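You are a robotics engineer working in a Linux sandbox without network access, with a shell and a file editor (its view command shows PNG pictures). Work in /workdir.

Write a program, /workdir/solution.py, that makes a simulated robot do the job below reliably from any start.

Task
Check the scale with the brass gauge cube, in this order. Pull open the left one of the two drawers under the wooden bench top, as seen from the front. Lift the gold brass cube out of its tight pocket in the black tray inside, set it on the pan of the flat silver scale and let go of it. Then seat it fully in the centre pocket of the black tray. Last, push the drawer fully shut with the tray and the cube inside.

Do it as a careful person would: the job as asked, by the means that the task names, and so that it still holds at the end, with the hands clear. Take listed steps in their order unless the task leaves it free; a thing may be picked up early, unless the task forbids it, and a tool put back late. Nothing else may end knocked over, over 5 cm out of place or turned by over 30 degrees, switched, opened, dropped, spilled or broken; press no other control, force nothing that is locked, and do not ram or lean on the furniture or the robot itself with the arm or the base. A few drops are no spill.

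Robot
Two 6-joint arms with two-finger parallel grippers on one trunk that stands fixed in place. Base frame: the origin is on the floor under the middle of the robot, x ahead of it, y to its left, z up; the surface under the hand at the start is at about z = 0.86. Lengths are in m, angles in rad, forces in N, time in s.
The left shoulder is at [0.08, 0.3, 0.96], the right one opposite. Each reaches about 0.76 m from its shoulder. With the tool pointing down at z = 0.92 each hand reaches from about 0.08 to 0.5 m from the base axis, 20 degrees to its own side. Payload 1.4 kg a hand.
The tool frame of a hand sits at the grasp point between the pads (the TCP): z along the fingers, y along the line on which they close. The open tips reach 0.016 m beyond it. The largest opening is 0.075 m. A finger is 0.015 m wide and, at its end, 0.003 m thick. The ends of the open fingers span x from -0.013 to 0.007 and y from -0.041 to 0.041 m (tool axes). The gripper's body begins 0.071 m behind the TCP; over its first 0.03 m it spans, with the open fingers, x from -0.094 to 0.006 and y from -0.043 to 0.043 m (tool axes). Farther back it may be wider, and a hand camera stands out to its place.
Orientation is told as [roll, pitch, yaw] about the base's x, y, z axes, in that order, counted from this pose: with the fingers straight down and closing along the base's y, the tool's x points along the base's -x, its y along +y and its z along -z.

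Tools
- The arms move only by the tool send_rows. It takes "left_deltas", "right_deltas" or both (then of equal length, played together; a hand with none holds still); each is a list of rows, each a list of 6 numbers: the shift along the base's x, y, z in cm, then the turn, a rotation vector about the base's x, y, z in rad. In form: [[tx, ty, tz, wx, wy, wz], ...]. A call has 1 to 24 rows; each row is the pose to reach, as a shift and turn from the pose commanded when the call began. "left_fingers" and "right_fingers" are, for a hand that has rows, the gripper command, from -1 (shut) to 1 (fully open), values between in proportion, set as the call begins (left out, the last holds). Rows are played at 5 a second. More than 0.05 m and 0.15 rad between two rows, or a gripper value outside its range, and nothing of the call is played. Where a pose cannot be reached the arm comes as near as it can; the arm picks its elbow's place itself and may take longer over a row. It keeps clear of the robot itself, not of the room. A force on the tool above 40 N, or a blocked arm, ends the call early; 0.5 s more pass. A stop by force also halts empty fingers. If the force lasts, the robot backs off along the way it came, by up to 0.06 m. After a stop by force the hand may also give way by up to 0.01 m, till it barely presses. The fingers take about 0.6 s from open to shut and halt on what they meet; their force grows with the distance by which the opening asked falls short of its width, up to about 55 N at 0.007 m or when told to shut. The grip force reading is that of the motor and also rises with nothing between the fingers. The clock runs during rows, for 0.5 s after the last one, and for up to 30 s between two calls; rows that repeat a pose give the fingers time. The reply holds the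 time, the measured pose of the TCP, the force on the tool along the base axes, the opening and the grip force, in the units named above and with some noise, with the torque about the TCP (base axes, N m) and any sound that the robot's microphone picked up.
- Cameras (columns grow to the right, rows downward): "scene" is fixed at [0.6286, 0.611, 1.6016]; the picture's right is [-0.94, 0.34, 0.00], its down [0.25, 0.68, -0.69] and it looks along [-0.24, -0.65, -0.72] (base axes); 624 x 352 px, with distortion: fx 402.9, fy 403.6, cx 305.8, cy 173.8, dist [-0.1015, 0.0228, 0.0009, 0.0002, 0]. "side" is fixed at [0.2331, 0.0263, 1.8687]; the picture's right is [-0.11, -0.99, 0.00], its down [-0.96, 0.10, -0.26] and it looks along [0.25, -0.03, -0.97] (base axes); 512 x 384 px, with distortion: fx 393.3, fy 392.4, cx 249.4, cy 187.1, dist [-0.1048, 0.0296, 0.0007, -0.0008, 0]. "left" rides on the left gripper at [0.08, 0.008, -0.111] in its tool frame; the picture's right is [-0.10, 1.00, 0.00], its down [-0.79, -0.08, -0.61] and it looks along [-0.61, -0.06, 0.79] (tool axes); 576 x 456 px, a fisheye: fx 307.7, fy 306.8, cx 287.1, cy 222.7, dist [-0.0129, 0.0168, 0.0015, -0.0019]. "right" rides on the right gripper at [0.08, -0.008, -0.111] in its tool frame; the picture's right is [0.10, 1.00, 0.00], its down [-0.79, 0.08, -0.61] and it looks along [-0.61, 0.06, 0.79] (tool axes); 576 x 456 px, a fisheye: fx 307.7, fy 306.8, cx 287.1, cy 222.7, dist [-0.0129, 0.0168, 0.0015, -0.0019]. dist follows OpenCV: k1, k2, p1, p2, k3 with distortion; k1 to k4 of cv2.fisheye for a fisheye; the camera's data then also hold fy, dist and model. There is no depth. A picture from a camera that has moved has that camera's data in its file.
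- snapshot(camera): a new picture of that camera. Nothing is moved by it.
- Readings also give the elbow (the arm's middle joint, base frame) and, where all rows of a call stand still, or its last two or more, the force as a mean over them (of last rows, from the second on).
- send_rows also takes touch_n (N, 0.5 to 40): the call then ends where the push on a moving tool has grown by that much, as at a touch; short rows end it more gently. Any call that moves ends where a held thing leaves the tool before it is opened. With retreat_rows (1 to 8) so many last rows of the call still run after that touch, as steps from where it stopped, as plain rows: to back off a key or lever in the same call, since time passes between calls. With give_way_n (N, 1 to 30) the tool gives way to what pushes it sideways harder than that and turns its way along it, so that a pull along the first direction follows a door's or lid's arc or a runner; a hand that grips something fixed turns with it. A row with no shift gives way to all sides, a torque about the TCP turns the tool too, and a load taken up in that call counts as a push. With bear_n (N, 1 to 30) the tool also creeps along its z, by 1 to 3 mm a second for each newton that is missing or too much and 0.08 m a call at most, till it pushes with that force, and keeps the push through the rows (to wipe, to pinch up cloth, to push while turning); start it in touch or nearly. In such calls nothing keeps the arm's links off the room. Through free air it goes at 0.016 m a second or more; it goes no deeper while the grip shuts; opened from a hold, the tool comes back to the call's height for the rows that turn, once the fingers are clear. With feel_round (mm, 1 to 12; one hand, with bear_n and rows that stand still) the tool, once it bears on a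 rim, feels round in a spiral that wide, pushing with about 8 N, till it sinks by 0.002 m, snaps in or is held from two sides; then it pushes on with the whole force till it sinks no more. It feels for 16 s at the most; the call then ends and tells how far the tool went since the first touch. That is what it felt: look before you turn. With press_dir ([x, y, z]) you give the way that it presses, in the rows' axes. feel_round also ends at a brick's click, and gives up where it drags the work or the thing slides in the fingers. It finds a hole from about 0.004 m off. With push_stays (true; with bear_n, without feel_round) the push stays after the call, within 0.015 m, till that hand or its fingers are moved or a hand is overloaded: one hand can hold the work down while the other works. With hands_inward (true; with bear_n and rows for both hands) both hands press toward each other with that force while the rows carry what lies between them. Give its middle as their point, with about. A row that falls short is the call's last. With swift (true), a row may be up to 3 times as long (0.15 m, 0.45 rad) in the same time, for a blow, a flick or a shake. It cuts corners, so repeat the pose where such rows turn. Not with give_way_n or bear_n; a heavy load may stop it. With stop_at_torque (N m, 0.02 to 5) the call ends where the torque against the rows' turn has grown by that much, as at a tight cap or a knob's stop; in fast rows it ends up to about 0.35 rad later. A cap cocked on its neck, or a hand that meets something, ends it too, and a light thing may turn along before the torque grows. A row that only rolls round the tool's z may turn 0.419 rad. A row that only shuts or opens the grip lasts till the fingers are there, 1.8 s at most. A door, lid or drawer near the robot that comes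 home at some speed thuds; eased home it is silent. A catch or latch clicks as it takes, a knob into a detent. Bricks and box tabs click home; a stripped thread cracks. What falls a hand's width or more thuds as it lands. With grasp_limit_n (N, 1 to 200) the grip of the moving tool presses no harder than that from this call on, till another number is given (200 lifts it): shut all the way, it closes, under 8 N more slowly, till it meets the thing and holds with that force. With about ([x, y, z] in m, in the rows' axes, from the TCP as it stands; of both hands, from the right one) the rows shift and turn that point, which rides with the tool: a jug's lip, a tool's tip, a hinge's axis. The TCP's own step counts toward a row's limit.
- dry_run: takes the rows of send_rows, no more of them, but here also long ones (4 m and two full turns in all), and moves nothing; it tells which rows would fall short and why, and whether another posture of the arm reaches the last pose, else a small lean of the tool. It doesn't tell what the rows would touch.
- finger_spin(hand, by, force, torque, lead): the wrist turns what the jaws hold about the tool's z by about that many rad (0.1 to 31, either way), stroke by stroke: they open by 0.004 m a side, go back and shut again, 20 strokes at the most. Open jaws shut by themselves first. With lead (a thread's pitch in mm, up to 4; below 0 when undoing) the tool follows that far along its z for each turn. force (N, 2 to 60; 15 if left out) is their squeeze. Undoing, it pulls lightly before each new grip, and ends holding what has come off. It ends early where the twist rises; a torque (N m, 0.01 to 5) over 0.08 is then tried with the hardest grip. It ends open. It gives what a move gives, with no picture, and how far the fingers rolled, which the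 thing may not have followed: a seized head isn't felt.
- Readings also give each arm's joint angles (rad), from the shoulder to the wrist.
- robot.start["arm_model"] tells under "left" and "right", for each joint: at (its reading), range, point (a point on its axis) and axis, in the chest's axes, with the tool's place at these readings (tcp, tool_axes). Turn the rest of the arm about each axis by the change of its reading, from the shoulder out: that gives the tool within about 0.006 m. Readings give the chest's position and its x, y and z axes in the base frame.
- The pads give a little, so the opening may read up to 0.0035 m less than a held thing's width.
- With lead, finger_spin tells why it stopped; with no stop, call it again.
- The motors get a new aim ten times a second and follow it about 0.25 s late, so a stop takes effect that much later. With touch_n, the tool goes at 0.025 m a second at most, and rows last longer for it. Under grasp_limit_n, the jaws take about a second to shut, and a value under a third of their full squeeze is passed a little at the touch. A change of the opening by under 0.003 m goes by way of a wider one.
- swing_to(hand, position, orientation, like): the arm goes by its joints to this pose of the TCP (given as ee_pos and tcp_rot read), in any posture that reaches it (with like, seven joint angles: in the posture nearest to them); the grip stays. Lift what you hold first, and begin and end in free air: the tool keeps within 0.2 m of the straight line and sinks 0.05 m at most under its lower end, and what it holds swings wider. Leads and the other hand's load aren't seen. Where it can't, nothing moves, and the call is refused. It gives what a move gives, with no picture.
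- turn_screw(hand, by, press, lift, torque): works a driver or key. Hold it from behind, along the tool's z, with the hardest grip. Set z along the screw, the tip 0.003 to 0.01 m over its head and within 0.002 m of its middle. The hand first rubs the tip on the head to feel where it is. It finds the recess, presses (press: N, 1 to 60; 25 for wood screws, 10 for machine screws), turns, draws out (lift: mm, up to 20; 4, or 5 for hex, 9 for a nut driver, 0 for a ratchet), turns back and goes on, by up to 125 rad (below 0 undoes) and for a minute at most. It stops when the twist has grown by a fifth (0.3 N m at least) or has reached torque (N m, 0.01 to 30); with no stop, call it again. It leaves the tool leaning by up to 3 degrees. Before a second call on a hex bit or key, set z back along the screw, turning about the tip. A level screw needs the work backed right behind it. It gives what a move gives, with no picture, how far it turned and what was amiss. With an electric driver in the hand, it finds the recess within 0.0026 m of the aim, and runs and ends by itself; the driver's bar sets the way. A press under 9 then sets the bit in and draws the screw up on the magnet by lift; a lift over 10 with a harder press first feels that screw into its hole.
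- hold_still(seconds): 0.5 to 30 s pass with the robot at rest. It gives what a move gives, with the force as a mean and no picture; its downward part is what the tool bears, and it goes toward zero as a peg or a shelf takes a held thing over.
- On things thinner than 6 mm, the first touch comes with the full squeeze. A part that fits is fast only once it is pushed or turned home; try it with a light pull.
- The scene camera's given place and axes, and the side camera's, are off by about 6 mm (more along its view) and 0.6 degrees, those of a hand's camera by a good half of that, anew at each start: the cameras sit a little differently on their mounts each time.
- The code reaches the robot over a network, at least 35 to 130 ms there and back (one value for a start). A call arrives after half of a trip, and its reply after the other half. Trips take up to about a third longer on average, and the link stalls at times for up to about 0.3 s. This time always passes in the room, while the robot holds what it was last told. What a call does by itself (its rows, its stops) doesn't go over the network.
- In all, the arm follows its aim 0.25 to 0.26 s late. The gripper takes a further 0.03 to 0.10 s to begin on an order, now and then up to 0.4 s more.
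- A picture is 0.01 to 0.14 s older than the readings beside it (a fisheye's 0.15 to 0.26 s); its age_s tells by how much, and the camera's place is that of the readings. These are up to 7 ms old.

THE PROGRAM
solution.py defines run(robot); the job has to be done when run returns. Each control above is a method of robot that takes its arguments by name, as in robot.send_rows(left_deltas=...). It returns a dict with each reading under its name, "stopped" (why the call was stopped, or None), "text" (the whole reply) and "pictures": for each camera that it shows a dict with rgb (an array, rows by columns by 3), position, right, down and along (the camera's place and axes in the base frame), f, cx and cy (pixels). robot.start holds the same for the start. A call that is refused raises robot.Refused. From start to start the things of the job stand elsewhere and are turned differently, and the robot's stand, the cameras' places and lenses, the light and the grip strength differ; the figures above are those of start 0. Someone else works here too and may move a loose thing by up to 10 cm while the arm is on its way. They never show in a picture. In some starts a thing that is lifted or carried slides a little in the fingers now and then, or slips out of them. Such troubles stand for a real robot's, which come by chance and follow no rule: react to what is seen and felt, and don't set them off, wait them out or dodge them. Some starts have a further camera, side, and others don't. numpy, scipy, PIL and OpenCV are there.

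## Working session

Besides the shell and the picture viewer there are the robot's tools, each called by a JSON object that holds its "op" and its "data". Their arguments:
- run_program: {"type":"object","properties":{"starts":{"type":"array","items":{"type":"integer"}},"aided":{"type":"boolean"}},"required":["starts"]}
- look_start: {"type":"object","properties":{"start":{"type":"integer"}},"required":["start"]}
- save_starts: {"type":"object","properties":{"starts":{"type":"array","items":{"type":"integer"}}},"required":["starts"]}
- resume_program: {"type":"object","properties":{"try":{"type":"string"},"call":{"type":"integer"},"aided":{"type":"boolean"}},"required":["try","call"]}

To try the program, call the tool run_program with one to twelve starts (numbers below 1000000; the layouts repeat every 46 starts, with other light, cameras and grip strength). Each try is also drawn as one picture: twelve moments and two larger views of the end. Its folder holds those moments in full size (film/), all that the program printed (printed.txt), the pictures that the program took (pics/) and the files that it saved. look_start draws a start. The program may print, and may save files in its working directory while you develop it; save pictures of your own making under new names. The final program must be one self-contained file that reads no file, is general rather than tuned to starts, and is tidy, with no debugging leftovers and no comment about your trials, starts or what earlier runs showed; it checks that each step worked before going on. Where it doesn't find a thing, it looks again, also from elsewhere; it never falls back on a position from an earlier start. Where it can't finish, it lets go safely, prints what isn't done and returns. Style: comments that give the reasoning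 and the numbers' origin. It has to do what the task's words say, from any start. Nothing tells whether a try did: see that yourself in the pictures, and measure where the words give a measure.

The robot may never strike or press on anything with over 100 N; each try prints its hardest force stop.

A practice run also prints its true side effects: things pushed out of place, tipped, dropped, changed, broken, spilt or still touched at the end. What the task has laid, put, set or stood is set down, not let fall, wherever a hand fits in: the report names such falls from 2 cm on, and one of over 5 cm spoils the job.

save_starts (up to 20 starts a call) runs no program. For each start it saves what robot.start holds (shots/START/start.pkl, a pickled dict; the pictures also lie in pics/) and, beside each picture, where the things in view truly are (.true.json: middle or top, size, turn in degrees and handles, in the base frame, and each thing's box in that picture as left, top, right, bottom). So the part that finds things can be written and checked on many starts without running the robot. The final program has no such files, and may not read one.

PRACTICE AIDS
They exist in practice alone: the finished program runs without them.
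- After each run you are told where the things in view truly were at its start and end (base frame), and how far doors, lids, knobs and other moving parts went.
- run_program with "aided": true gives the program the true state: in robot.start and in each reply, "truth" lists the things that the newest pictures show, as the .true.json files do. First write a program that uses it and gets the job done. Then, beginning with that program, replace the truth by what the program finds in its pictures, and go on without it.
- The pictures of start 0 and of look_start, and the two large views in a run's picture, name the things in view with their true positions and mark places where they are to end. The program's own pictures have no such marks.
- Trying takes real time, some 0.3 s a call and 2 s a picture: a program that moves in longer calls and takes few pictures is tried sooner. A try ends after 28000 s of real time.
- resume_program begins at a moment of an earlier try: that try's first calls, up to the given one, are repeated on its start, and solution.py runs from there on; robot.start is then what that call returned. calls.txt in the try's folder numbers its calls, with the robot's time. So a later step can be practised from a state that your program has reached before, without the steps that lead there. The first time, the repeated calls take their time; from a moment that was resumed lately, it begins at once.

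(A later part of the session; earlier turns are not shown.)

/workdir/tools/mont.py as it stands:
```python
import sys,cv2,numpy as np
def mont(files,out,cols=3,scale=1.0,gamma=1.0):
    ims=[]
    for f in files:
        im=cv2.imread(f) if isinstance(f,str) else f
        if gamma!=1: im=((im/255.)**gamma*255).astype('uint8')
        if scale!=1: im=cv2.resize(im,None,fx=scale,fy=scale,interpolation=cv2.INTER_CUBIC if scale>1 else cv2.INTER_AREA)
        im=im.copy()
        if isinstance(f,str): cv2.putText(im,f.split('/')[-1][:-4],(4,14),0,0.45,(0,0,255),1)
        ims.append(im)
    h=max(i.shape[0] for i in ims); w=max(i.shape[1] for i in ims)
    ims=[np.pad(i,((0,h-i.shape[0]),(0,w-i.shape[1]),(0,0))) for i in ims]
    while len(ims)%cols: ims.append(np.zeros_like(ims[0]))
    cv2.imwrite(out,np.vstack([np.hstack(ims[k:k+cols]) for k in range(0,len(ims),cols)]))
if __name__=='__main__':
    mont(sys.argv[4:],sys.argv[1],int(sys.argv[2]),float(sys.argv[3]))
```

```bash
cd /workdir; cat src/80_job.py src/90_run.py; cat tools/devlog.py
```

```text
# ---------------------------------------------------------------------------
# The job
# ---------------------------------------------------------------------------

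LEAST_HELD_GAP = 0.018   # the pads give 0.0035 m; under this the cube is not between them
LEAST_EYE_HEIGHT = 0.03  # over a surface; from lower down it is seen too flat to measure on


class Job:
    def __init__(self, robot):
        self.robot, self.room = robot, Room()
        self.arms = [Arm(robot, side, self.room) for side in SIGN]
        self.holder = None  # the arm that holds the cube
        self.held = None    # and the cube's pose in that tool's frame
        self.last_site = TRAY_TOP * UP  # where the cube was last seen or handled
        self.sunk = False   # whether it was seen to sink into the pocket while held

    def persist(self, step, tries):
        """Run a step until it reports success, getting clear after each setback."""
        last = "it was not confirmed"
        for _ in range(tries):
            try:
                if step():
                    return
            except Trouble as trouble:
                last = trouble
                print(f"Setback: {trouble}.")
                self.get_clear()
        raise Trouble(last)

    def get_clear(self):
        if self.holder is not None and self.holder.gap < LEAST_HELD_GAP:
            self.holder = None
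        self.room.cube = None
        for arm in self.arms:
            if not arm.parked and self.room.clearance(arm, arm.joints, arm.gap) < 0.03:
                if arm is not self.holder:
                    arm.grip(WORK_GAP)
                arm.withdraw(0.05)

    def let_go(self):
        """Put down what is held, right where it is, and fold the arms away."""
        arm = self.holder
        if arm is not None:
            arm.press(-UP, 3, 0.3)
            arm.grip(WORK_GAP, 6)
            self.holder = None
            arm.withdraw(0.08)
        for arm in self.arms:
            arm.park()

    # ----- Looking -----

    def look(self, arm):
        view = arm.look()
        if arm is self.holder:
            self.check_hold()
            self.follow_slip(view)
            view.hide((view.tool @ self.held).place(corners([-CUBE / 2] * 3, [CUBE / 2] * 3)), 4)
        return view

    def follow_slip(self, view):
        """Note where the cube now sits in the fingers.  Between the pads it can only pivot."""
        cube = find_cube(view, view.tool @ self.held, 0.035, (DEG, 5 * DEG, DEG))
        if cube is not None:
            self.note_hold(view.tool, cube)

    def note_hold(self, tool, cube):
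        held = tool.inverse() @ cube
        self.held = Pose(held.p, pointing(0, grip_tilt(held)).T)

    def check_hold(self):
        if self.holder.gap < LEAST_HELD_GAP:
            self.holder = None
            raise Trouble("the cube has slipped out of the fingers")

    def spot_cube(self, view, guess, span, lean, doubt, yaws=(0,)):
        """The pose of the standing cube, if it shows within span of guess.
        doubt is how well the view's height is known."""
        cube = find_cube(view, guess, span, lean, yaws)
        if cube is None:
            return None
        # Its range follows from its size and from the height it stands at: weigh the two.
        sight, error = unit(cube.p - view.eye), 0.02 * np.linalg.norm(cube.p - view.eye)
        above = cube.p[2] - CUBE / 2 - self.room.stand_near(guess.p).footing(cube.p)
        self.last_site = cube.p
        return cube.shifted(-sight * above * sight[2] / (sight[2] ** 2 + (doubt / error) ** 2))

    def locate(self, arm, view, stand, seen):
        """Note where the tray or the scale was seen, measured from the bench's own edges."""
        room, from_tool = self.room, view.tool.inverse() @ seen
        register_level(view, seen, stand.top)
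        register_top(view)
        if stand is room.tray:
            # If the tray is elsewhere than it was, the whole drawer may have slid.
            slid = 0 if stand.pose is None else (view.tool @ from_tool).p[0] - stand.pose.p[0]
            room.opening = register_drawer(view, [room.opening, room.opening - slid])
        stand.put(view.tool @ from_tool)
        arm.adopt(view.tool)

    def survey(self, target, range_, tilt):
        """Look at target from some way off, with the better placed arm, for the tray or the
        scale and for the cube."""
        room, stand = self.room, self.room.stand_near(target)
        (_, pose), arm = min(((vantage(arm, target, range_, tilt), arm)
                              for arm in ([self.holder] if self.holder else self.arms)),
                             key=lambda offer: offer[0][0] + 0.3 * offer[1].parked)
        arm.other.park()
        arm.travel(arm.reading(pose), None if self.holder else FULL_GAP, self.holder is not None)
        view = self.look(arm)
        seen = stand.find(view, upright([*target[:2], stand.top]), 0.3)
        if seen is not None:
            self.locate(arm, view, stand, seen)
        if self.holder is None and room.cube is None:
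            room.cube = self.spot_cube(view, upright([*target[:2], stand.foot + CUBE / 2]), 0.45,
                                       (DEG, DEG, 15 * DEG), 0.02 if seen is None else 0.002, (0, 30, 60))

    def find_missing(self):
        """Look from one place after another until the tray, the scale and the cube are known."""
        room = self.room
        middle = (PANEL_BACK - room.opening) / 2 + 0.02
        scale = room.scale.pose.p[1] if room.scale.pose else -0.1
        lookouts = [((middle, -0.08, TRAY_TOP), 0.38, 10), ((0.13, scale, SCALE_TOP), 0.33, 35),
                    ((middle, 0.15, TRAY_TOP), 0.38, 25), ((0.13, scale + 0.3, SCALE_TOP), 0.42, 40),
                    ((middle, -0.2, TRAY_TOP), 0.3, 0), ((0.13, scale - 0.3, SCALE_TOP), 0.42, 40),
                    ((0.02, -0.1, TRAY_TOP), 0.35, 45), ((0.02, 0.15, TRAY_TOP), 0.35, 45)]
        if room.stand_near(self.last_site) is room.scale:
            lookouts[:2] = lookouts[1::-1]
        for target, range_, tilt in lookouts:
            if room.stand_near(target).lost or not (room.cube or self.holder):
                self.survey(np.array(target), range_, tilt * DEG)
        for name, missing in (("tray", room.tray.lost), ("scale", room.scale.lost),
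                              ("cube", not (room.cube or self.holder))):
            if missing:
                raise Trouble(f"the {name} does not show")

    def take_bearings(self, arm, near, arrived=False):
        """Look, at work near this place, and set the arm's reckoning right by the tray or the
        scale.  Gives the view, and how well its height is known."""
        view, stand = self.look(arm), self.room.stand_near(near)
        if view.eye[2] - stand.top < LEAST_EYE_HEIGHT:
            return view, 0.005
        seen = stand.find(view, stand.pose, 0.14 if arrived else 0)
        if seen is None:
            if arrived and np.linalg.norm(near - stand.pose.p) < 0.1:
                stand.lost = True
                raise Trouble(f"the {stand.name} is not where it was")
            return view, 0.01
        bench = squared(seen, stand.pose) @ stand.pose.inverse()
        drift = bench.local(view.tool.p) - view.tool.p
        if np.linalg.norm(drift[:2]) > 0.025 or abs(bench.yaw) > 8 * DEG:  # too much for the readings
            self.locate(arm, view, stand, seen)
            raise Trouble(f"the {stand.name} has been moved")
        view.refer_to(bench)
        arm.adopt(view.tool)
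        return view, 0.001 + 0.03 * np.linalg.norm(near - stand.pose.p)  # 2 degrees of lean

    # ----- The drawer -----

    def survey_bench(self):
        """Find the bench's front and, along it, the drawer next to its left end."""
        left = self.arms[0]
        bench = register_roughly(View(self.robot.snapshot(camera="scene")["pictures"]["scene"]))
        for arm in self.arms:
            if arm.pose.p[2] < 1:
                arm.line(arm.aim.shifted(0.12 * UP), step=0.04)
        for swivel in np.array([0, 25, -25, -50]) * DEG:
            heading = swivel + (bench.yaw if bench else 0)
            left.travel(left.within_reach(Pose(np.array([0.3, 0.3, 1.08]), pointing(heading, 45 * DEG))))
            view = left.look()
            view.refer_to(view.tool @ left.pose.inverse() @ (bench or ORIGIN))
            # The fixed camera knows the front's line better than a hand's does.
            front = bench or register_roughly(view)
            if front and register_left_end(view) and register_handle(view, 0.12):
                for arm in self.arms:
                    arm.bench = front @ upright((front.local(left.pose.p) - view.tool.p) * LEFTWARD)
                return
        raise Trouble("the bench's left drawer does not show")

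    def sight_handle(self, arm, span):
        """Set the arm's reckoning right by the drawer's front; gives the shift along that."""
        view, was = arm.look(), arm.tool
        if not (register_front(view) and register_handle(view, span)):
            raise Trouble("the handle does not show")
        arm.adopt(view.tool)
        return was.p[1] - view.tool.p[1]

    def face_handle(self):
        """Bring the better placed hand in front of the handle; gives it and its way out."""
        for _ in range(4):
            (_, way), arm = max(((plan_pull(arm), arm) for arm in self.arms), key=lambda x: x[0][0])
            if not way:
                break
            arm.other.park()
            arm.travel(arm.reading(way[0].shifted(-0.1 * way[0].R[:, 2])), HANDLE_GAP)
            aside = self.sight_handle(arm, 0.15)
            other = arm.other.bench  # that arm has errors of its own, but needs the handle's place
            arm.other.bench = other @ upright(other.local(arm.bench.p) * LEFTWARD)
            if abs(aside) < 0.03:
                return arm, way
        raise Trouble("the handle is out of reach")

    def open_drawer(self):
        room = self.room
        if room.opening > 0.02:  # left ajar by an earlier pull; the handle is found with it shut
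            self.shut_drawer()
        self.survey_bench()
        arm, way = self.face_handle()
        inward, outward = way[0].R[:, 2], -arm.bench.R[:, 0]
        try:
            arm.settle(arm.reading(way[0].shifted(-0.05 * inward)), 0.004)
            self.sight_handle(arm, 0.012)
            arm.settle(arm.reading(way[0].shifted(-0.03 * inward)), 0.004)
            arm.settle(arm.reading(way[0]), 0.004, step=0.005)
            arm.grip(0, 8, grasp_limit_n=20)
            if not 0.007 < arm.gap < 0.02:  # the bar is 0.012 m thick
                raise Trouble("the fingers missed the handle")
            start = arm.pose.p
            arm.adopt(Pose(way[0].p, arm.tool.R))
            if arm.follow([arm.reading(pose) for pose in way[:2] + way[2:-2:2] + way[-2:]]):
                arm.haul(arm.pose.p + outward * (arm.tool.p[0] - way[-1].p[0]))
            # The soft wrist stretches, so the drawer trails the reading by about a centimetre.
            room.slide_to(max((arm.pose.p - start) @ outward - 0.01, 0))
            if arm.gap < 0.007 or room.opening < 0.2:
                raise Trouble("the drawer did not come out with the hand")
        finally:
            arm.grip(0.035)
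            arm.line(arm.aim.shifted(-0.05 * arm.aim.R[:, 2]))
        return True

    def slide_drawer(self, to):
        """Move the open drawer by its rim."""
        room = self.room
        (cost, way), arm = min(((plan_slide(arm, to), arm) for arm in self.arms),
                               key=lambda x: x[0][0])
        if cost > OUT_OF_THE_QUESTION:
            raise Trouble("the drawer's rim is out of reach")
        arm.other.park()
        arm.travel(arm.reading(way[0]), FULL_GAP)
        try:
            arm.settle(arm.reading(way[1].shifted(-0.008 * UP)), 0.004)
            arm.grip(0, 8, grasp_limit_n=30)
            if not 0.002 < arm.gap < 0.025:  # the walls are 0.004 m thick, the panel 0.02 m
                raise Trouble("the fingers missed the drawer's rim")
            start, inward = arm.pose.p, arm.bench.R[:, 0]
            arm.haul(start + (room.opening - to) * inward)
            room.slide_to(room.opening + (start - arm.pose.p) @ inward)
        finally:
            arm.grip(FULL_GAP)
            arm.line(arm.aim.shifted(0.06 * UP))

    def shut_drawer(self):
        room = self.room
        for opening in room.opening * np.linspace(1, 0.5, 6):
            # Reckon with the drawer standing 0.015 m further out than is thought.
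            (cost, way), arm = min(((plan_push(arm, opening + 0.015), arm) for arm in self.arms),
                                   key=lambda x: x[0][0] + 0.3 * x[1].parked)
            if cost < 12:
                break
        else:
            raise Trouble("the drawer's front is out of reach")
        if opening < room.opening:
            self.slide_drawer(opening - 0.02)
        arm.other.park()
        inward, home = arm.bench.R[:, 0], way[-1]
        way[-1] = home.shifted(-0.03 * FORWARD)
        arm.travel(arm.reading(way[0]), 0.0)
        arm.clicks = 0
        arm.line(*map(arm.reading, way[1:]))
        # The last stretch goes by force, so that the drawer comes home without being rammed.
        for _ in range(2):
            if not arm.clicks:
                arm.press(inward, 12)
        arm.press(inward, 3)  # the catch takes a few millimetres before the end
        room.slide_to(0.0 if arm.clicks else max(home.p[0] - arm.tool.p[0], 0))
        arm.line(arm.pose.shifted(-0.1 * inward))
        if not arm.clicks:
            raise Trouble("the drawer's catch was not heard to take")
        return True

    # ----- The cube -----

    def best_grip(self, weighed):
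        """(cost, arm, heading, tilt) of the grip that suits what is to follow."""
        here = Sites(self.room, [self.room.cube])
        costs = here.taking(destinations(self.room, weighed))
        costs += np.reshape([0.3 * arm.parked for arm in self.arms], (2, 1, 1, 1))
        index, _, face, tilt = cheapest(costs)
        return costs.min(), self.arms[index], here.headings[0, face], TILTS[tilt]

    def make_room(self, weighed):
        """Move the drawer if the work is much easier at another opening."""
        room = self.room
        now, costs = room.opening, {}
        for opening in (now, widest_opening(self.arms[0].bench), now - 0.05, now - 0.1):
            room.slide_to(opening)
            costs[opening] = self.best_grip(weighed)[0] + 10 * (opening != now)
        room.slide_to(now)
        best = min(costs, key=costs.get)
        if abs(best - now) > 0.015:
            self.slide_drawer(best)
            room.cube, room.tray.lost = None, True
            self.find_missing()

    def pick(self, weighed):
        room = self.room
        cost, arm, heading, tilt = self.best_grip(weighed)
        if cost > 30:
            self.make_room(weighed)
            cost, arm, heading, tilt = self.best_grip(weighed)
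        if cost > OUT_OF_THE_QUESTION:
            raise Trouble("no grip on the cube is within reach")
        cube, room.cube = upright(room.cube.p, heading), None
        goal = Pose(*gripping(cube.p, heading, tilt))
        arm.other.park()
        arm.travel(arm.reading(goal.shifted(STAND_OFF * backing(goal.R))), WORK_GAP)
        for count, back in enumerate((0.06, 0.025, 0, 0, 0)):
            if arm.tool.place(EYE)[2] > cube.p[2] - CUBE / 2 + LEAST_EYE_HEIGHT:
                view, doubt = self.take_bearings(arm, cube.p, count == 0)
                # The closing jaws square up a cube that is somewhat turned, and flat views
                # tell its turn badly, so only the steeper ones may change the heading.
                steep = tilt < 38 * DEG
                seen = self.spot_cube(view, cube, 0.05, (DEG, DEG, (12 if steep else 4) * DEG), doubt)
                if seen is None:
                    raise Trouble("the cube is not where it was")
                cube = upright(seen.p, seen.yaw if steep else heading)
                if abs(wrapped(cube.yaw - heading)) > 20 * DEG:
                    raise Trouble("the cube has been turned")
            goal = Pose(*gripping(cube.p, cube.yaw, tilt))
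            goal = arm.reading(goal.shifted(back * backing(goal.R)))
            if not back and np.linalg.norm(goal.p - arm.pose.p) < 0.004:
                break
            if not arm.settle(goal, 0.003 + back / 10):
                raise Trouble("the hand was stopped on its way to the cube")
        arm.grip(0, 8, grasp_limit_n=40)
        if not LEAST_HELD_GAP < arm.gap < CUBE + 0.003:
            raise Trouble("the fingers did not close squarely on the cube")
        self.holder = arm
        self.note_hold(arm.tool, cube)
        arm.lift(0.008)  # out of its pocket, if it is in one
        arm.nudge(arm.pose.shifted(0.02 * UP))
        self.check_hold()
        arm.withdraw(0.045)
        self.look(arm)

    def carrying(self, cube):
        """The holder's reading at which the held cube has this pose."""
        return self.holder.reading(cube @ self.held.inverse())

    def set_down(self, weighed):
        """Set the held cube down at the best next site; tells whether that was its goal."""
        room, arm = self.room, self.holder
        onward = destinations(room, weighed)
        costs = [sites.setting(self.arms.index(arm), grip_tilt(self.held)) for sites in onward]
        choice = np.argmin([cost.min() for cost in costs])
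        sites, (site, face, tilt) = onward[choice], cheapest(costs[choice])
        if costs[choice].min() > OUT_OF_THE_QUESTION:
            raise Trouble("no place to set the cube down is within reach")
        place = upright(sites.cubes[site].p, sites.headings[site, face])
        # Aslant, it touches with one lower edge, and rocks flat about that edge.
        slant = 0.0 if sites.exact else TILTS[tilt] - grip_tilt(self.held)
        touching = place @ pivoted(-CUBE / 2 * (np.sign(slant) * FORWARD + UP), about(1, -slant))
        back = backing((touching @ self.held.inverse()).R)
        self.last_site = place.p
        arm.travel(self.carrying(touching.shifted(STAND_OFF * back)), loaded=True)
        self.take_bearings(arm, place.p, True)
        arm.settle(self.carrying(touching.shifted(0.05 * back)), 0.006)
        self.steer(touching, 0.025)
        if sites.exact:
            self.seat(place)
        else:
            self.steer(touching, 0.01)
            arm.press(-UP, 4)
        self.check_hold()
        arm.grip(WORK_GAP, 6)
        self.holder = None
        arm.withdraw(0.025)
        arm.withdraw(0.015 if sites.exact else 0.075)  # from near by, a lean shows best
        view, doubt = self.take_bearings(arm, place.p)
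        lean = 6 * DEG if sites.exact else (DEG, DEG, 4 * DEG)
        room.cube = self.spot_cube(view, place, 0.025, lean, doubt)
        if sites.exact:
            arm.withdraw(0.06)
        return choice == 0

    def steer(self, target, rise):
        """Bring the held cube over target by eye, at this height."""
        self.take_bearings(self.holder, target.p)
        if not self.holder.settle(self.carrying(target.shifted(rise * UP)), 0.003):
            raise Trouble("the hand was stopped on its way with the cube")

    def seat(self, place):
        """Lower the held cube into the pocket, which leaves it 0.0015 m of play all round,
        until it is seen to be in, or to be held up squarely over it."""
        arm, middle = self.holder, place.shifted(POCKET_DEPTH / 2 * UP)
        for attempt in range(5):
            if attempt:
                arm.lift(0.008)
            above = joints_for(arm.side, *self.carrying(middle))[0] - 0.018 * arm.stoop
            arm.settle(Pose(*chain(arm.side, above)[:2]), 0.003)
            self.take_bearings(arm, place.p)
            target = middle
            for short in (0.009, -0.008, np.inf, np.inf):  # the last two slide it on the rim
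                arm.descend(self.carrying(target), short)
                cube = place.local((self.take_bearings(arm, place.p)[0].tool @ self.held).p)
                aside = abs(cube) * [1, 1, 0]
                # With one edge still on the rim, its middle would be 0.0015 m up.
                self.sunk = cube[2] < 0.0013 and aside.max() < 0.0022
                if self.sunk or (cube[2] < 0.005 and aside.max() < 0.0007):
                    return
                if short < 0 or short > 1:  # what holds it up is at least 0.002 m of offset
                    slide = np.sign(cube) * np.where(aside > 0.0007, np.maximum(aside, 0.002), aside)
                    target = place @ upright(cube - slide)
        raise Trouble("the cube does not go into the pocket")

    def on_pan(self):
        cube = self.room.scale.pose.local(self.room.cube.p)
        return np.all(abs(cube - PAN_MIDDLE)[:2] < PAN_SIZE / 2 - CUBE / 2) and cube[2] > 0

    def seated(self):
        """Within the pocket's play, and not tipped on its rim, which would lean it by 7 degrees.
        The limits allow for measuring errors, more so if the cube was seen to sink in."""
        cube = self.room.tray.pose.inverse() @ self.room.cube
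        lean, error = (4.5 * DEG, 0.0012) if self.sunk else (2.5 * DEG, 0.0005)
        return cube.R[2, 2] > np.cos(lean) and max(abs(cube.p[:2])) < (POCKET_SIDE - CUBE) / 2 + error

    def move_cube(self, weighed):
        """Take the cube one leg on, to the pan or, once it is weighed, to the centre pocket.
        Tells whether it is seen to stand there, with the hand clear."""
        self.find_missing()
        if self.holder is None:
            self.pick(weighed)
        if not self.set_down(weighed):
            return False
        self.find_missing()
        return self.seated() if weighed else self.on_pan()


def run(robot):
    job = Job(robot)
    steps = [("open the left drawer", job.open_drawer, 4),
             ("set the cube on the scale", lambda: job.move_cube(weighed=False), 12),
             ("seat the cube in the centre pocket", lambda: job.move_cube(weighed=True), 16),
             ("shut the drawer", job.shut_drawer, 3)]
    try:
        while steps:
            job.persist(*steps[0][1:])
            print(f"Done: {steps.pop(0)[0]}.")
    except Trouble as trouble:
        print(f"Not done, since {trouble}: " + "; ".join(step[0] for step in steps) + ".")
    try:
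        job.let_go()
    except Trouble as trouble:
        print(f"The arms are not folded away: {trouble}.")

# ---- development only ----
import pickle, inspect, traceback
LOG=[]; TXT=[]; FITS=[]; LAST={}; START_T={}
def note(*a): TXT.append(' '.join(str(x) for x in a))
np.set_printoptions(precision=4,suppress=True,linewidth=250)
def things(r): return {x['name']:x for x in r.get('truth',[])}
def mm(x): return (np.array(x)*1000).round(1)
def true_rel(r):
    T=things(r); LAST.update(T); out=''
    if 'brass cube' in T:
        c=T['brass cube']; t=LAST.get('black sample tray middle centre pocket'); p=LAST.get('parts scale pan')
        ref=t if c['centre'][2]<0.83 else p
        if ref: out+=f" TRUE cube rel {mm(upright(ref.get('top',ref.get('centre')),(ref['yaw']+90)*DEG).local(c['centre']))} yaw {wrapped(c['yaw']-ref['yaw'],90):.1f} "+f"tilt {c.get('tilt')}"
    return out
class Spy:
    def __init__(s,robot): s.r=robot; s.start=robot.start; s.Refused=robot.Refused; s.n=0; s.last=robot.start; LAST.update(things(robot.start)); START_T.update(things(robot.start)); LOG.append(('start','',0,None,robot.start))
    def __getattr__(s,name):
        f=getattr(s.r,name)
        def g(**kw):
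            r=f(**kw); s.n+=1; st=[]; fr=inspect.currentframe().f_back
            while fr and fr.f_code.co_name!='persist': st.append(fr.f_code.co_name); fr=fr.f_back
            tag='<'.join([x for x in st if x not in('g','run','<module>','<lambda>','follow','line','swing','look','w','move_cube','nudge')][:3])
            if name=='snapshot':
                LOG.append((tag,kw['camera'],s.n,s.last,r)); note(f'#{s.n} snap {kw["camera"]} {tag}'+true_rel(r))
            elif name!='dry_run':
                s.last=r; sd='left' if 'left_deltas' in kw or kw.get('hand')=='left' else 'right'; LAST.update(things(r))
                extra=[l for l in r['text'].split('\n') if not l.startswith(('left_','right_','chest','time_s','truth')) and 'joints allow' not in l and 'stops so far' not in l]
                rows=kw.get(sd+'_deltas',[[0]*6]); LOG.append((tag,sd,s.n,kw,r))
                note(f'#{s.n} t={r["time_s"]} {sd[0]} {tag} n={len(rows)} d={np.round(np.array(rows[-1][:3])*10,1)} p={r[sd+"_ee_pos"]} F={r[sd+"_ft_force"]} gap={r[sd+"_finger_gap"]}/{r[sd+"_grip_force"]}',r['stopped'] or '',extra or '')
            return r
        return g
def _wrap_fit(name):
    f=globals()[name]
    def w(view,*a):
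        t0=view.tool; r=f(view,*a); FITS.append((LOG[-1][2],name,a,r,t0,view.tool)); return r
    globals()[name]=w
for _n in ('find_tray','find_scale','find_cube','register_drawer','register_top','register_front','register_handle','register_left_end','register_roughly'): _wrap_fit(_n)
def true_bench():
    d=START_T.get('left inspection bench drawer')
    if d is None: return None
    h=np.array(d['handles'][0] if not isinstance(d['handles'][0],dict) else d['handles'][0]['centre'],float); a=np.array(d['axis'],float)
    return upright([h[0],h[1],0],np.arctan2(-a[1],-a[0]))
def _wrap_job():
    tb,sc,lk,sh,sv,bg,sb=Job.take_bearings,Job.spot_cube,Job.look,Job.sight_handle,Job.survey,Job.best_grip,Job.survey_bench
    def rel(job,cube):
        ref=job.room.tray.pose if cube.p[2]<0.83 else job.room.scale.pose and job.room.scale.pose@upright(PAN_MIDDLE)
        if ref is None: return str(mm(cube.p))
        q=ref.inverse()@cube
        return f'{mm(q.p+(UP*POCKET_DEPTH if cube.p[2]<0.83 else 0))} yaw {wrapped(q.yaw,np.pi/2)/DEG:.1f} lean {(q.R[:2,2]/DEG).round(1)}'
    def err(arm):
        B=true_bench()
        return '' if B is None else f'err {mm(arm.tool.p-B.local(arm.pose.p)).round()} yaw {(arm.bench.yaw-B.yaw)/DEG:.1f} lean {(turn_vector(arm.lean)/DEG).round(1)}'
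    def w(job,arm,near,arrived=False):
        b=arm.bench; v,d=tb(job,arm,near,arrived)
        note('   bearings drift',mm(arm.bench.p-b.p),'lean',(turn_vector(arm.lean)/DEG).round(1),{.005:'LOW',.01:'UNSEEN'}.get(d,''),('held '+rel(job,v.tool@job.held)) if job.holder else ''); return v,d
    Job.take_bearings=w
    def w(job,*a):
        c=sc(job,*a); note('   spot',c and rel(job,c)); return c
    Job.spot_cube=w
    def w(job,arm):
        h=job.held; v=lk(job,arm)
        if arm is job.holder and h is not job.held and (np.linalg.norm(h.p-job.held.p)>0.002 or abs(grip_tilt(h)-grip_tilt(job.held))>4*DEG):
            note('   in hand',mm(job.held.p),'tilt',round(np.arctan2(-job.held.R[0,2],-job.held.R[2,2])/DEG,1),'change',mm(job.held.p-h.p),(turn_vector(h.R.T@job.held.R)/DEG).round(1),'')
        return v
    Job.look=w
    def w(job,arm,span):
        r=sh(job,arm,span); note('   handle',err(arm)); return r
    Job.sight_handle=w
    def w(job):
        sb(job); note('   bench',err(job.arms[0]))
    Job.survey_bench=w
    def w(job,*a):
        sv(job,*a); R=job.room; note('   survey opening',round(R.opening,3),'true',LAST.get('left inspection bench drawer',{}).get('now'),'tray',R.tray.pose and (mm(R.tray.pose.p[:2]),round(R.tray.pose.yaw/DEG)),'scale',R.scale.pose and mm(R.scale.pose.p[:2]),[err(x) for x in job.arms if not x.parked])
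    Job.survey=w
    def w(job,weighed):
        r=bg(job,weighed); note(f'   grip cost {r[0]:.1f} {r[1].side} heading {wrapped(r[2])/DEG:.0f} tilt {r[3]/DEG:.0f} opening {job.room.opening:.3f}'); return r
    Job.best_grip=w
_wrap_job()
def _plain(x):
    if isinstance(x,Pose): return ('Pose',x.p,x.R)
    if isinstance(x,(tuple,list)): return [_plain(y) for y in x]
    return x
def save():
    pickle.dump(LOG,open('log.pkl','wb')); pickle.dump(_plain(FITS),open('fits.pkl','wb')); open('log.txt','w').write('\n'.join(TXT)+'\n')
_print=print
def print(*a):
    note('PRINT',*a)
    if not str(a[0]).startswith('Done') or 'shut' in a[0]: _print(f'#{LOG[-1][2]}',*a)
_run=run
def run(robot):
    try: _run(Spy(robot))
    except Exception: note(traceback.format_exc()); raise
    finally: save()
```

```bash
cd /workdir; cp -r src src_v4; cat tools/ed.py; cat tools/ev.py; cat tools/lib.py | head -60; ls runs | tail -12
```

```text
def sub(p,a,b):
    p='/workdir/src/'+p; s=open(p).read(); assert a in s,(p,a); open(p,'w').write(s.replace(a,b))
def cut(p,a,b,new):
    p='/workdir/src/'+p; s=open(p).read(); i=s.index(a); j=s.index(b,i) if b else len(s); open(p,'w').write(s[:i]+new+s[j:])
import sys,re
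for run in sys.argv[1:]:
    print('==',run); n=0; last=None; seen={}
    for l in open(f'/workdir/runs/{run}/log.txt'):
        m=re.match(r'#(\d+) ',l)
        if m: n=int(m.group(1))
        l=re.sub(r'\s+',' ',l).replace('[ ','[').replace(', ',' ').replace('array','').strip()
        if m:
            if ('stopped' in l or 'leaves' in l or 'thud' in l or 'out of reach' in l) and seen.setdefault('s',0)<6: seen['s']+=1; print(re.sub(r' n=\d+ d=\[[^]]*\]| t=[\d.]+|\(the readings.*','',l)[:190])
        elif l.startswith(('handle','bench','survey','grip cost','PRINT','Trace')) and l!=last and seen.setdefault(l[:9],0)<9: print(n,l[:160]); last=l; seen[l[:9]]+=1
import sys,glob,pickle; sys.path.insert(0,'/workdir/tools')
exec(''.join(open(f).read() for f in sorted(glob.glob('/workdir/src/[0-9][0-9]_*.py'))))
from mont import mont
np.set_printoptions(precision=4,suppress=True,linewidth=200)
def load(run): return pickle.load(open(f'/workdir/runs/{run}/log.pkl','rb'))
def pics(run): return [(t,s,p,R,list(r['pictures'].values())[0],r) for t,s,p,R,r in load(run) if r.get('pictures')]
def big(v,k=2,gamma=0.6,mask=True):
    im=cv2.resize(v.rgb[...,::-1],None,fx=k,fy=k,interpolation=cv2.INTER_CUBIC); im=(np.clip(im/255.,0,1)**gamma*255).astype('uint8').copy()
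    if mask:
        m=cv2.resize(v.free,None,fx=k,fy=k,interpolation=cv2.INTER_NEAREST).astype('uint8'); cv2.drawContours(im,cv2.findContours(m,cv2.RETR_LIST,cv2.CHAIN_APPROX_NONE)[0],-1,(255,0,255),1)
    return im
def dots(im,v,P,col=(0,255,0),k=2,r=1):
    for p in v.project(P).reshape(-1,2):
        if p[0]>-900: cv2.circle(im,tuple(((p*k+(k-1)/2)*16).astype(int)),int(r*16),col,-1,cv2.LINE_AA,4)
def wire(im,v,pose,lo,hi,col=(0,255,0),k=2):
    C=corners(lo,hi)
    for i in range(8):
        for j in range(i):
            if bin(i^j).count('1')==1:
                uv=v.project(pose.place(np.linspace(C[i],C[j],40)))
                for p,q in zip(uv,uv[1:]):
                    if p[0]>-900 and q[0]>-900: cv2.line(im,tuple(((p*k+(k-1)/2)*16).astype(int)),tuple(((q*k+(k-1)/2)*16).astype(int)),col,1,cv2.LINE_AA,4)
def T(r): return {x['name']:x for x in r['truth']}
def unplain(x):
    if isinstance(x,(tuple,list)):
        if len(x)==3 and isinstance(x[0],str) and x[0]=='Pose': return Pose(x[1],x[2])
        return [unplain(y) for y in x]
    return x
def fits(run): return unplain(pickle.load(open(f'/workdir/runs/{run}/fits.pkl','rb')))
def snaps(run):
    out={}; L=load(run); s0=L[0][4]
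    if 'left' not in s0.get('pictures',{}): s0=dict(L[1][4]); s0['pictures']={**L[2][4]['pictures'],**L[3][4]['pictures']}
    mount={sd:Arm.camera_pose(s0['pictures'][sd]).inverse()@Pose(np.array(s0[sd+'_ee_pos']),Rotation.from_euler('xyz',s0[sd+'_tcp_rot']).as_matrix()@TOOL_DOWN) for sd in SIGN}
    for t,sd,n,last,r in L:
        if t!='start' and r.get('pictures'):
            if sd in SIGN:
                tool=Arm.camera_pose(r['pictures'][sd])@mount[sd]
                out[n]=(t,lambda r=r,sd=sd,tool=tool,last=last: View(r['pictures'][sd],tool,last[sd+'_finger_gap']),r)
            else: out[n]=(t,lambda r=r,sd=sd: View(r['pictures'][sd]),r)
    return out
def refer(v,tool): v.refer_to(v.tool@tool.inverse())
def overlay(run,n,k=2,crop=None,gamma=.7,S=None):
    S=S or snaps(run); v=S[n][1](); im=big(v,k,gamma); c=None
    for m,name,a,r,t0,t1 in fits(run):
        if m!=n or r is None: continue
        refer(v,t1)
        if name=='find_tray':
            wire(im,v,r,(-.068,-.068,-.011),(.068,.068,0),(0,255,0),k); wire(im,v,r,(-.014,-.014,0),(.014,.014,0),(0,255,255),k)
        if name=='find_scale': wire(im,v,r,(-.11,-.085,0),(.11,.085,0),(0,255,0),k)
        if name=='find_cube': wire(im,v,r,[-CUBE/2]*3,[CUBE/2]*3,(255,0,0),k); c=v.project(r.p)
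        if name=='register_front': dots(im,v,front_edges(v.eye)[:,:3],(0,255,0),k)
        if name=='register_handle': wire(im,v,ORIGIN,(0,-.064,.752),(.037,.064,.764),(0,0,255),k)
        if name=='register_drawer':
            for lo,hi in DRAWER: wire(im,v,upright(-r*FORWARD),lo,hi,(0,160,255),k)
        if name in('register_top','register_left_end'): wire(im,v,ORIGIN,*BENCH[0],(0,0,255),k)
    if crop:
        c=np.clip(c if c is not None else (288,200),crop,(576-crop,456-crop)).astype(int)*k; im=im[c[1]-crop*k:c[1]+crop*k,c[0]-crop*k:c[0]+crop*k].copy()
    cv2.putText(im,f'{run[4:]} #{n}',(4,20),0,.7,(0,255,255),2)
    return im
014_start3
014_start5
014_start7
015_start5
015_start7
016_start7
017_start7
018_start7
019_start7
020_start7
021_start0
022_start0
```

```bash
cd /workdir; python3 tools/ev.py 014_start3 014_start15 | cut -c1-170 | head -70
```

```text
== 014_start3
4 bench err [12. -72. 0.] yaw 0.0 lean [0. 0. 0.]
7 handle err [-0. 18. 3.] yaw 0.0 lean [3.9 0.3 0.7]
10 handle err [28. -28. -38.] yaw 0.0 lean [-5. -3.8 1.1]
15 handle err [49. 32. 2.] yaw 0.0 lean [3.8 -9.2 0.8]
15 PRINT Setback: the handle is out of reach.
21 bench err [14. -14. 0.] yaw 0.0 lean [-5. -3.8 1.1]
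25 handle err [22. -8. -30.] yaw 0.0 lean [-4.3 -6. 1.6]
27 handle err [29. -10. -33.] yaw 0.0 lean [-4.9 -4.2 2.2]
35 PRINT Done: open the left drawer.
37 survey opening 0.324 true 0.3222 tray (([-151.5 -81.2]) -2) scale None ['err [6. -10. -27.] yaw 0.0 lean [-3.1 -5.8 1.3]']
40 survey opening 0.324 true 0.3222 tray (([-151.5 -81.2]) -2) scale [379.3 -17. ] ['err [32. -10. -60.] yaw 0.0 lean [4.4 -4.7 0. ]']
40 grip cost 56612.6 right heading 88 tilt 44 opening 0.324
40 grip cost 56611.1 right heading 88 tilt 44 opening 0.435
40 grip cost 56614.4 right heading 88 tilt 44 opening 0.274
40 grip cost 57730.4 right heading 88 tilt 44 opening 0.224
40 grip cost 56612.6 right heading 88 tilt 44 opening 0.324
40 PRINT Setback: no grip on the cube is within reach.
42 survey opening 0.324 true 0.3222 tray (([-151.5 -81.2]) -2) scale [379.3 -17. ] ['err [32. -10. -60.] yaw 0.0 lean [4.4 -4.7 0. ]']
42 grip cost 56670.9 right heading 89 tilt 28 opening 0.324
42 grip cost 56668.7 right heading 89 tilt 28 opening 0.435
42 grip cost 56672.8 left heading -91 tilt 28 opening 0.274
42 grip cost 57790.3 right heading 89 tilt 28 opening 0.224
42 PRINT Setback: no grip on the cube is within reach.
44 survey opening 0.324 true 0.3222 tray (([-151.5 -81.2]) -2) scale [379.3 -17. ] ['err [32. -10. -60.] yaw 0.0 lean [4.4 -4.7 0. ]']
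44 PRINT Setback: no grip on the cube is within reach.
46 survey opening 0.324 true 0.3222 tray (([-151.5 -81.2]) -2) scale [379.3 -17. ] ['err [32. -10. -60.] yaw 0.0 lean [4.4 -4.7 0. ]']
46 PRINT Setback: no grip on the cube is within reach.
48 survey opening 0.324 true 0.3222 tray (([-151.5 -81.2]) -2) scale [379.3 -17. ] ['err [32. -10. -60.] yaw 0.0 lean [4.4 -4.7 0. ]']
48 PRINT Setback: no grip on the cube is within reach.
50 survey opening 0.324 true 0.3222 tray (([-151.5 -81.2]) -2) scale [379.3 -17. ] ['err [32. -10. -60.] yaw 0.0 lean [4.4 -4.7 0. ]']
50 PRINT Setback: no grip on the cube is within reach.
52 survey opening 0.324 true 0.3222 tray (([-151.5 -81.2]) -2) scale [379.3 -17. ] ['err [32. -10. -60.] yaw 0.0 lean [4.4 -4.7 0. ]']
52 PRINT Setback: no grip on the cube is within reach.
54 survey opening 0.324 true 0.3222 tray (([-151.5 -81.2]) -2) scale [379.3 -17. ] ['err [32. -10. -60.] yaw 0.0 lean [4.4 -4.7 0. ]']
54 PRINT Setback: no grip on the cube is within reach.
62 PRINT Not done since no grip on the cube is within reach: set the cube on the scale; seat the cube in the centre pocket; shut the drawer.
== 014_start15
3 bench err [-4. -16. 0.] yaw 0.5 lean [0. 0. 0.]
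3 PRINT Setback: the handle is out of reach.
6 bench err [-4. -13. 0.] yaw 0.5 lean [0. 0. 0.]
6 PRINT Setback: the handle is out of reach.
9 bench err [-4. -13. 0.] yaw 0.5 lean [0. 0. 0.]
9 PRINT Setback: the handle is out of reach.
12 bench err [-4. -13. 0.] yaw 0.5 lean [0. 0. 0.]
12 PRINT Setback: the handle is out of reach.
12 PRINT Not done since the handle is out of reach: open the left drawer; set the cube on the scale; seat the cube in the centre pocket; shut the drawer.
```

```bash
cd /workdir; grep snap runs/014_start3/log.txt | head -14 | cut -c1-80; cat tools/ov.py; python3 tools/ov.py 014_start3 0 7 10 15 25 27 40
```

```text
#1 snap scene survey_bench<open_drawer
#4 snap left survey_bench<open_drawer
#7 snap right sight_handle<face_handle<open_drawer
#10 snap left sight_handle<face_handle<open_drawer
#15 snap right sight_handle<face_handle<open_drawer
#16 snap scene survey_bench<open_drawer
#19 snap left survey_bench<open_drawer
#21 snap left survey_bench<open_drawer
#25 snap left sight_handle<face_handle<open_drawer
#27 snap left sight_handle<open_drawer
#37 snap left survey<find_missing TRUE cube rel [-42. -42.  12.] yaw 0.0 tilt 0
#40 snap right survey<find_missing TRUE cube rel [-42. -42.  12.] yaw 0.0 tilt 0
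#42 snap right survey<find_missing TRUE cube rel [-42. -42.  12.] yaw 0.0 tilt 0
#44 snap right survey<find_missing TRUE cube rel [-42. -42.  12.] yaw 0.0 tilt 0
import sys
exec(open('/workdir/tools/lib.py').read())
run=sys.argv[1]; S=snaps(run); crop=int(sys.argv[2]); ns=[int(x) for x in sys.argv[3:]]
k=(1 if len(ns)>2 else 2) if not crop else max(1,round(220/crop))
ims=[overlay(run,n,k,crop or None,S=S) for n in ns]
h=max(i.shape[0] for i in ims); w=max(i.shape[1] for i in ims)
ims=[cv2.copyMakeBorder(i,0,h-i.shape[0],0,w-i.shape[1],0) for i in ims]
c=min(len(ims),3 if not crop else 4)
while len(ims)%c: ims.append(np.zeros_like(ims[0]))
cv2.imwrite('/tmp/ov.png',np.vstack([np.hstack(ims[i:i+c]) for i in range(0,len(ims),c)]))
```

View /tmp/ov.png

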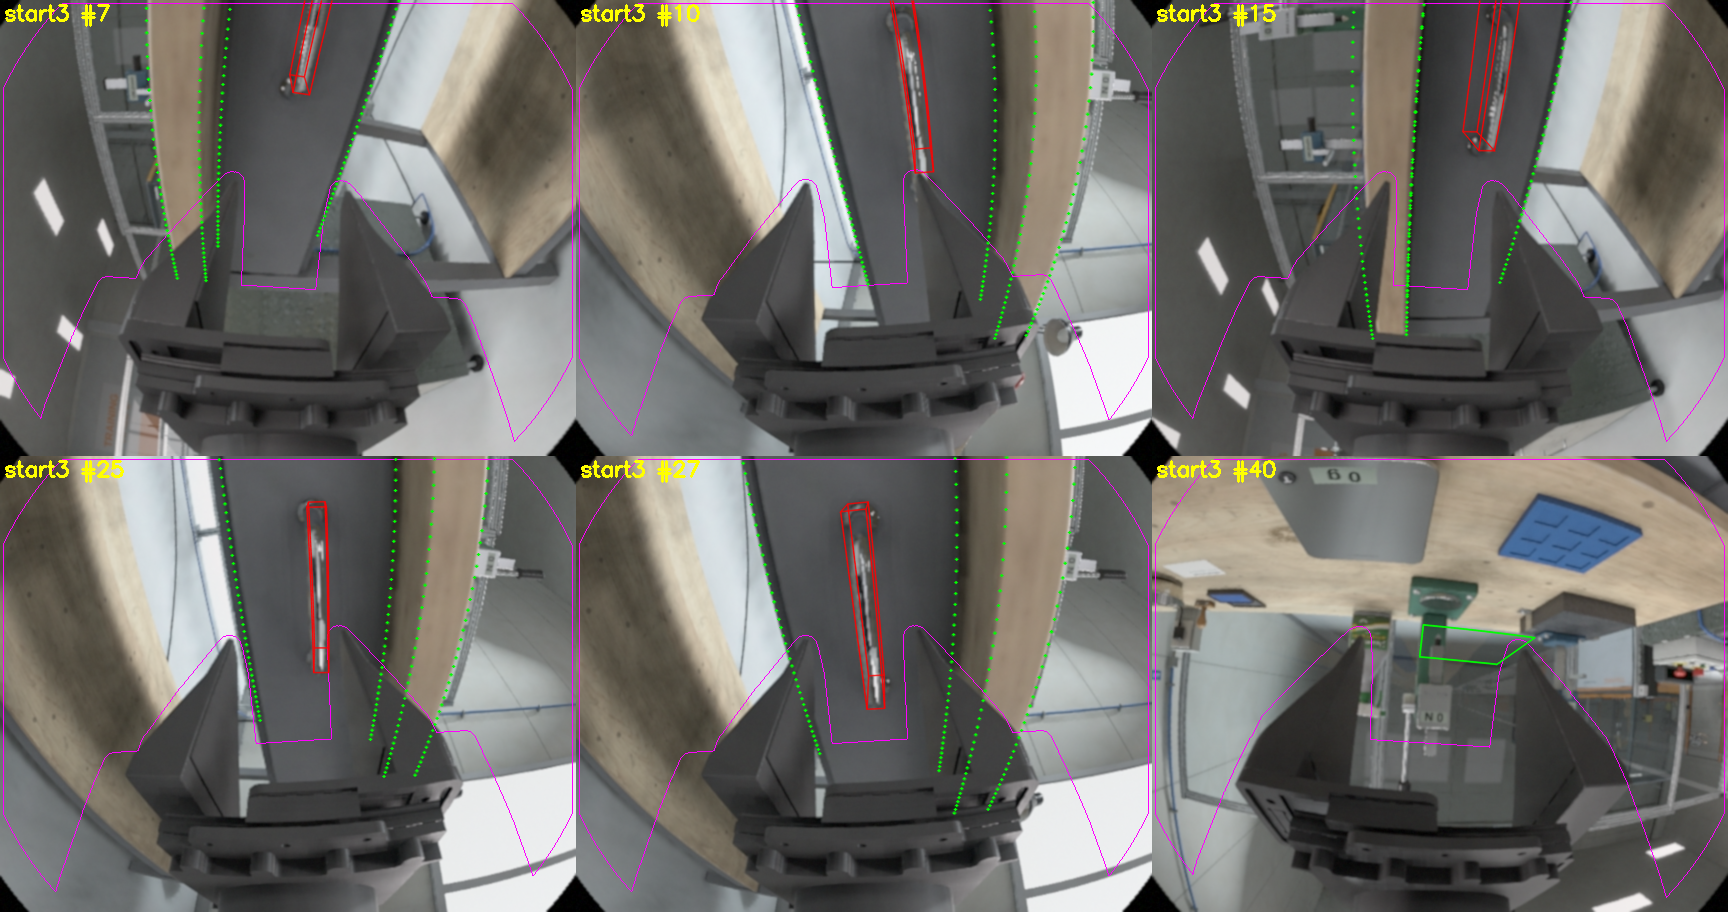

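```bash
cd /workdir; for s in 0 2 5 7 11 28; do echo == $s; grep -E "^#[0-9]+ snap|lean" runs/014_start$s/log.txt | awk '/snap/{n=$1; sd=$3; tag=$4; next} {print n, sd, substr(tag,1,14), $0}' | grep -v spot | sed -E 's/ +/ /g; s/opening.*\[.err/err/; s/held.*//; s/bearings drift//' | awk 'NR<=7 || NR%6==0' | head -10 | cut -c1-120; done
```

```text
== 0
#5 left survey_bench<o bench err [-0. -9. 0.] yaw 1.0 lean [0. 0. 0.]
#8 left sight_handle<f handle err [ -5. 16. -25.] yaw 1.0 lean [-5.7 -3.2 -1.2]
#10 left sight_handle<f handle err [ -0. 22. -27.] yaw 1.0 lean [-5.9 -2.4 0.6]
#13 left sight_handle<o handle err [ 3. 16. -22.] yaw 1.0 lean [-3.9 -2.2 -1.7]
#23 left survey<find_mi survey err [-3. 7. -4.] yaw 1.0 lean [-3.4 -1.1 2.3]']
#25 left survey<find_mi survey err [-11. 4. -13.] yaw 1.0 lean [-5.2 -0.7 0.7]']
#31 left survey<find_mi survey err [-2. 13. -2.] yaw 1.0 lean [-3.3 -2. 3.3]']
#46 right take_bearings<  [ 4.8 7.3 -0.3] lean [-1. -0.4 -1.7] 
#70 right take_bearings<  [-0.1 0.8 -0.6] lean [-0.6 -0.9 -1.4] 
#99 right take_bearings<  [0.8 0.3 1.4] lean [ 0.2 -1.5 -5.4] 
== 2
#3 left survey_bench<o bench err [14. 4. 0.] yaw 0.0 lean [0. 0. 0.]
#6 right sight_handle<f handle err [-4. 13. -2.] yaw 0.0 lean [ 1. -0.6 1.1]
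#9 right sight_handle<o handle err [-3. 15. -4.] yaw 0.0 lean [ 1.7 -0. 0.8]
#19 right survey<find_mi survey err [-5. 0. 3.] yaw 0.0 lean [1.3 0.3 0.3]']
#21 right survey<find_mi survey err [-11. 0. 1.] yaw 0.0 lean [1. 0.3 0.8]']
#31 right survey<find_mi survey err [-1. 0. 3.] yaw 0.0 lean [ 1. -0. 0.8]']
#33 right take_bearings<  [-0.6 -6.8 2.8] lean [1.6 0.1 0.7] 
#49 right take_bearings<  [-2.4 2.2 -0.6] lean [-0.8 -1.5 1. ] 
#79 right take_bearings<  [-13.5 -12.4 -4.6] lean [1.4 0.3 0.9] 
#109 right take_bearings<  [0. 0. 0.] lean [1. 0.2 0.6] LOW 
== 5
#3 left survey_bench<o bench err [ 7. 17. 0.] yaw 1.0 lean [0. 0. 0.]
#6 left sight_handle<f handle err [-2. -6. -3.] yaw 1.0 lean [-3.1 -0.4 -2. ]
#9 left sight_handle<o handle err [ -3. -13. -4.] yaw 1.0 lean [-2.9 0.4 -2.2]
#19 left survey<find_mi survey err [ 1. 8. -3.] yaw 1.0 lean [-3.1 1.3 0.2]']
#21 left survey<find_mi survey err [-3. 5. -1.] yaw 1.0 lean [-3. 0. -1.7]']
#23 left take_bearings<  [-10.3 3.9 8.4] lean [-2.8 1.5 -0.4] 
#25 left take_bearings<  [-0.8 -0.7 0.3] lean [-3.3 1.7 -0.3] 
#43 left take_bearings<  [ 0.9 -0.6 0.3] lean [-4. 0.1 -3. ] 
#68 right take_bearings<  [-2.3 8.6 0.5] lean [-0.5 1.4 0.1] 
#98 right take_bearings<  [0. 0. 0.] lean [0.3 1.2 0.3] UNSEEN 
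== 7
#4 left survey_bench<o bench err [-10. 8. 0.] yaw 0.0 lean [0. 0. 0.]
#7 left sight_handle<f handle err [-0. 7. 1.] yaw 0.0 lean [-0.8 1.7 -0.6]
#10 left sight_handle<o handle err [0. 7. 4.] yaw 0.0 lean [-0.9 1.8 -0.8]
#20 left survey<find_mi survey err [ 1. 4. -3.] yaw 0.0 lean [-0.8 1.4 1.7]']
#22 left survey<find_mi survey err [-3. 4. -2.] yaw 0.0 lean [-1.2 1.8 0.2]']
#24 left take_bearings<  [0.1 8.5 4.5] lean [-1.5 2. 1.4] 
#26 left take_bearings<  [-2.4 -3. -0.4] lean [-1. 1.3 1.4] 
#41 left take_bearings<  [ 1.7 -0. -0.2] lean [-1. 0.8 0.2] 
#72 left take_bearings<  [1.1 0. 1. ] lean [-1.5 1.6 0. ] 
#97 left take_bearings<  [ 4.2 -2.8 -2.2] lean [-4.9 1.1 1.4] 
== 11
#4 left survey_bench<o bench err [ 1. 27. 0.] yaw 0.5 lean [0. 0. 0.]
#7 left sight_handle<f handle err [ 10. -22. 7.] yaw 0.5 lean [-3.8 -5. -1.5]
#9 left sight_handle<f handle err [ 5. -6. 5.] yaw 0.5 lean [-4. -3.9 -1.1]
#12 left sight_handle<o handle err [-2. 2. 5.] yaw 0.5 lean [-3.9 -2.1 -1.6]
#22 left survey<find_mi survey err [-2. -7. 6.] yaw 0.5 lean [-5.3 1.9 1.2]']
#24 left survey<find_mi survey err [-7. -8. 5.] yaw 0.5 lean [-4.6 1.9 0.2]']
#35 left survey<find_mi survey err [1. 2. 1.] yaw 0.5 lean [-4. 2.6 2.7]']
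#46 left take_bearings<  [1.7 1.9 0.9] lean [-3.6 4.1 0.9] 
#75 left take_bearings<  [0.7 2.7 0.8] lean [-4. 0.8 -1.1] 
#105 left take_bearings<  [-1.1 -0.5 0.9] lean [-3.5 2.1 1.6] 
== 28
#3 left survey_bench<o bench err [ 18. -24. 0.] yaw 0.0 lean [0. 0. 0.]
#7 right sight_handle<f handle err [ 4. 8. -3.] yaw 0.0 lean [-0.9 -0.7 -0.4]
#9 right sight_handle<f handle err [ 1. 6. -2.] yaw 0.0 lean [-0.8 -0.1 -1.5]
#12 right sight_handle<o handle err [-0. 3. -2.] yaw 0.0 lean [-1.3 0.9 -1.6]
#22 right survey<find_mi survey err [-1. 4. -2.] yaw 0.0 lean [-1.3 0.7 2.9]']
#24 right survey<find_mi survey err [-7. 4. 3.] yaw 0.0 lean [-2.6 -0. 0.9]']
#26 right take_bearings<  [-7.9 1. 6.7] lean [-2.3 1.3 3. ] 
#41 right take_bearings<  [-2.8 0.4 1.3] lean [-3.3 0.4 0.6] 
#69 right take_bearings<  [-10.2 1.4 3.6] lean [-2.5 0.6 2.8] 
#92 right take_bearings<  [ 2.4 -1.3 3.2] lean [-2.7 1.3 3.4] 
```

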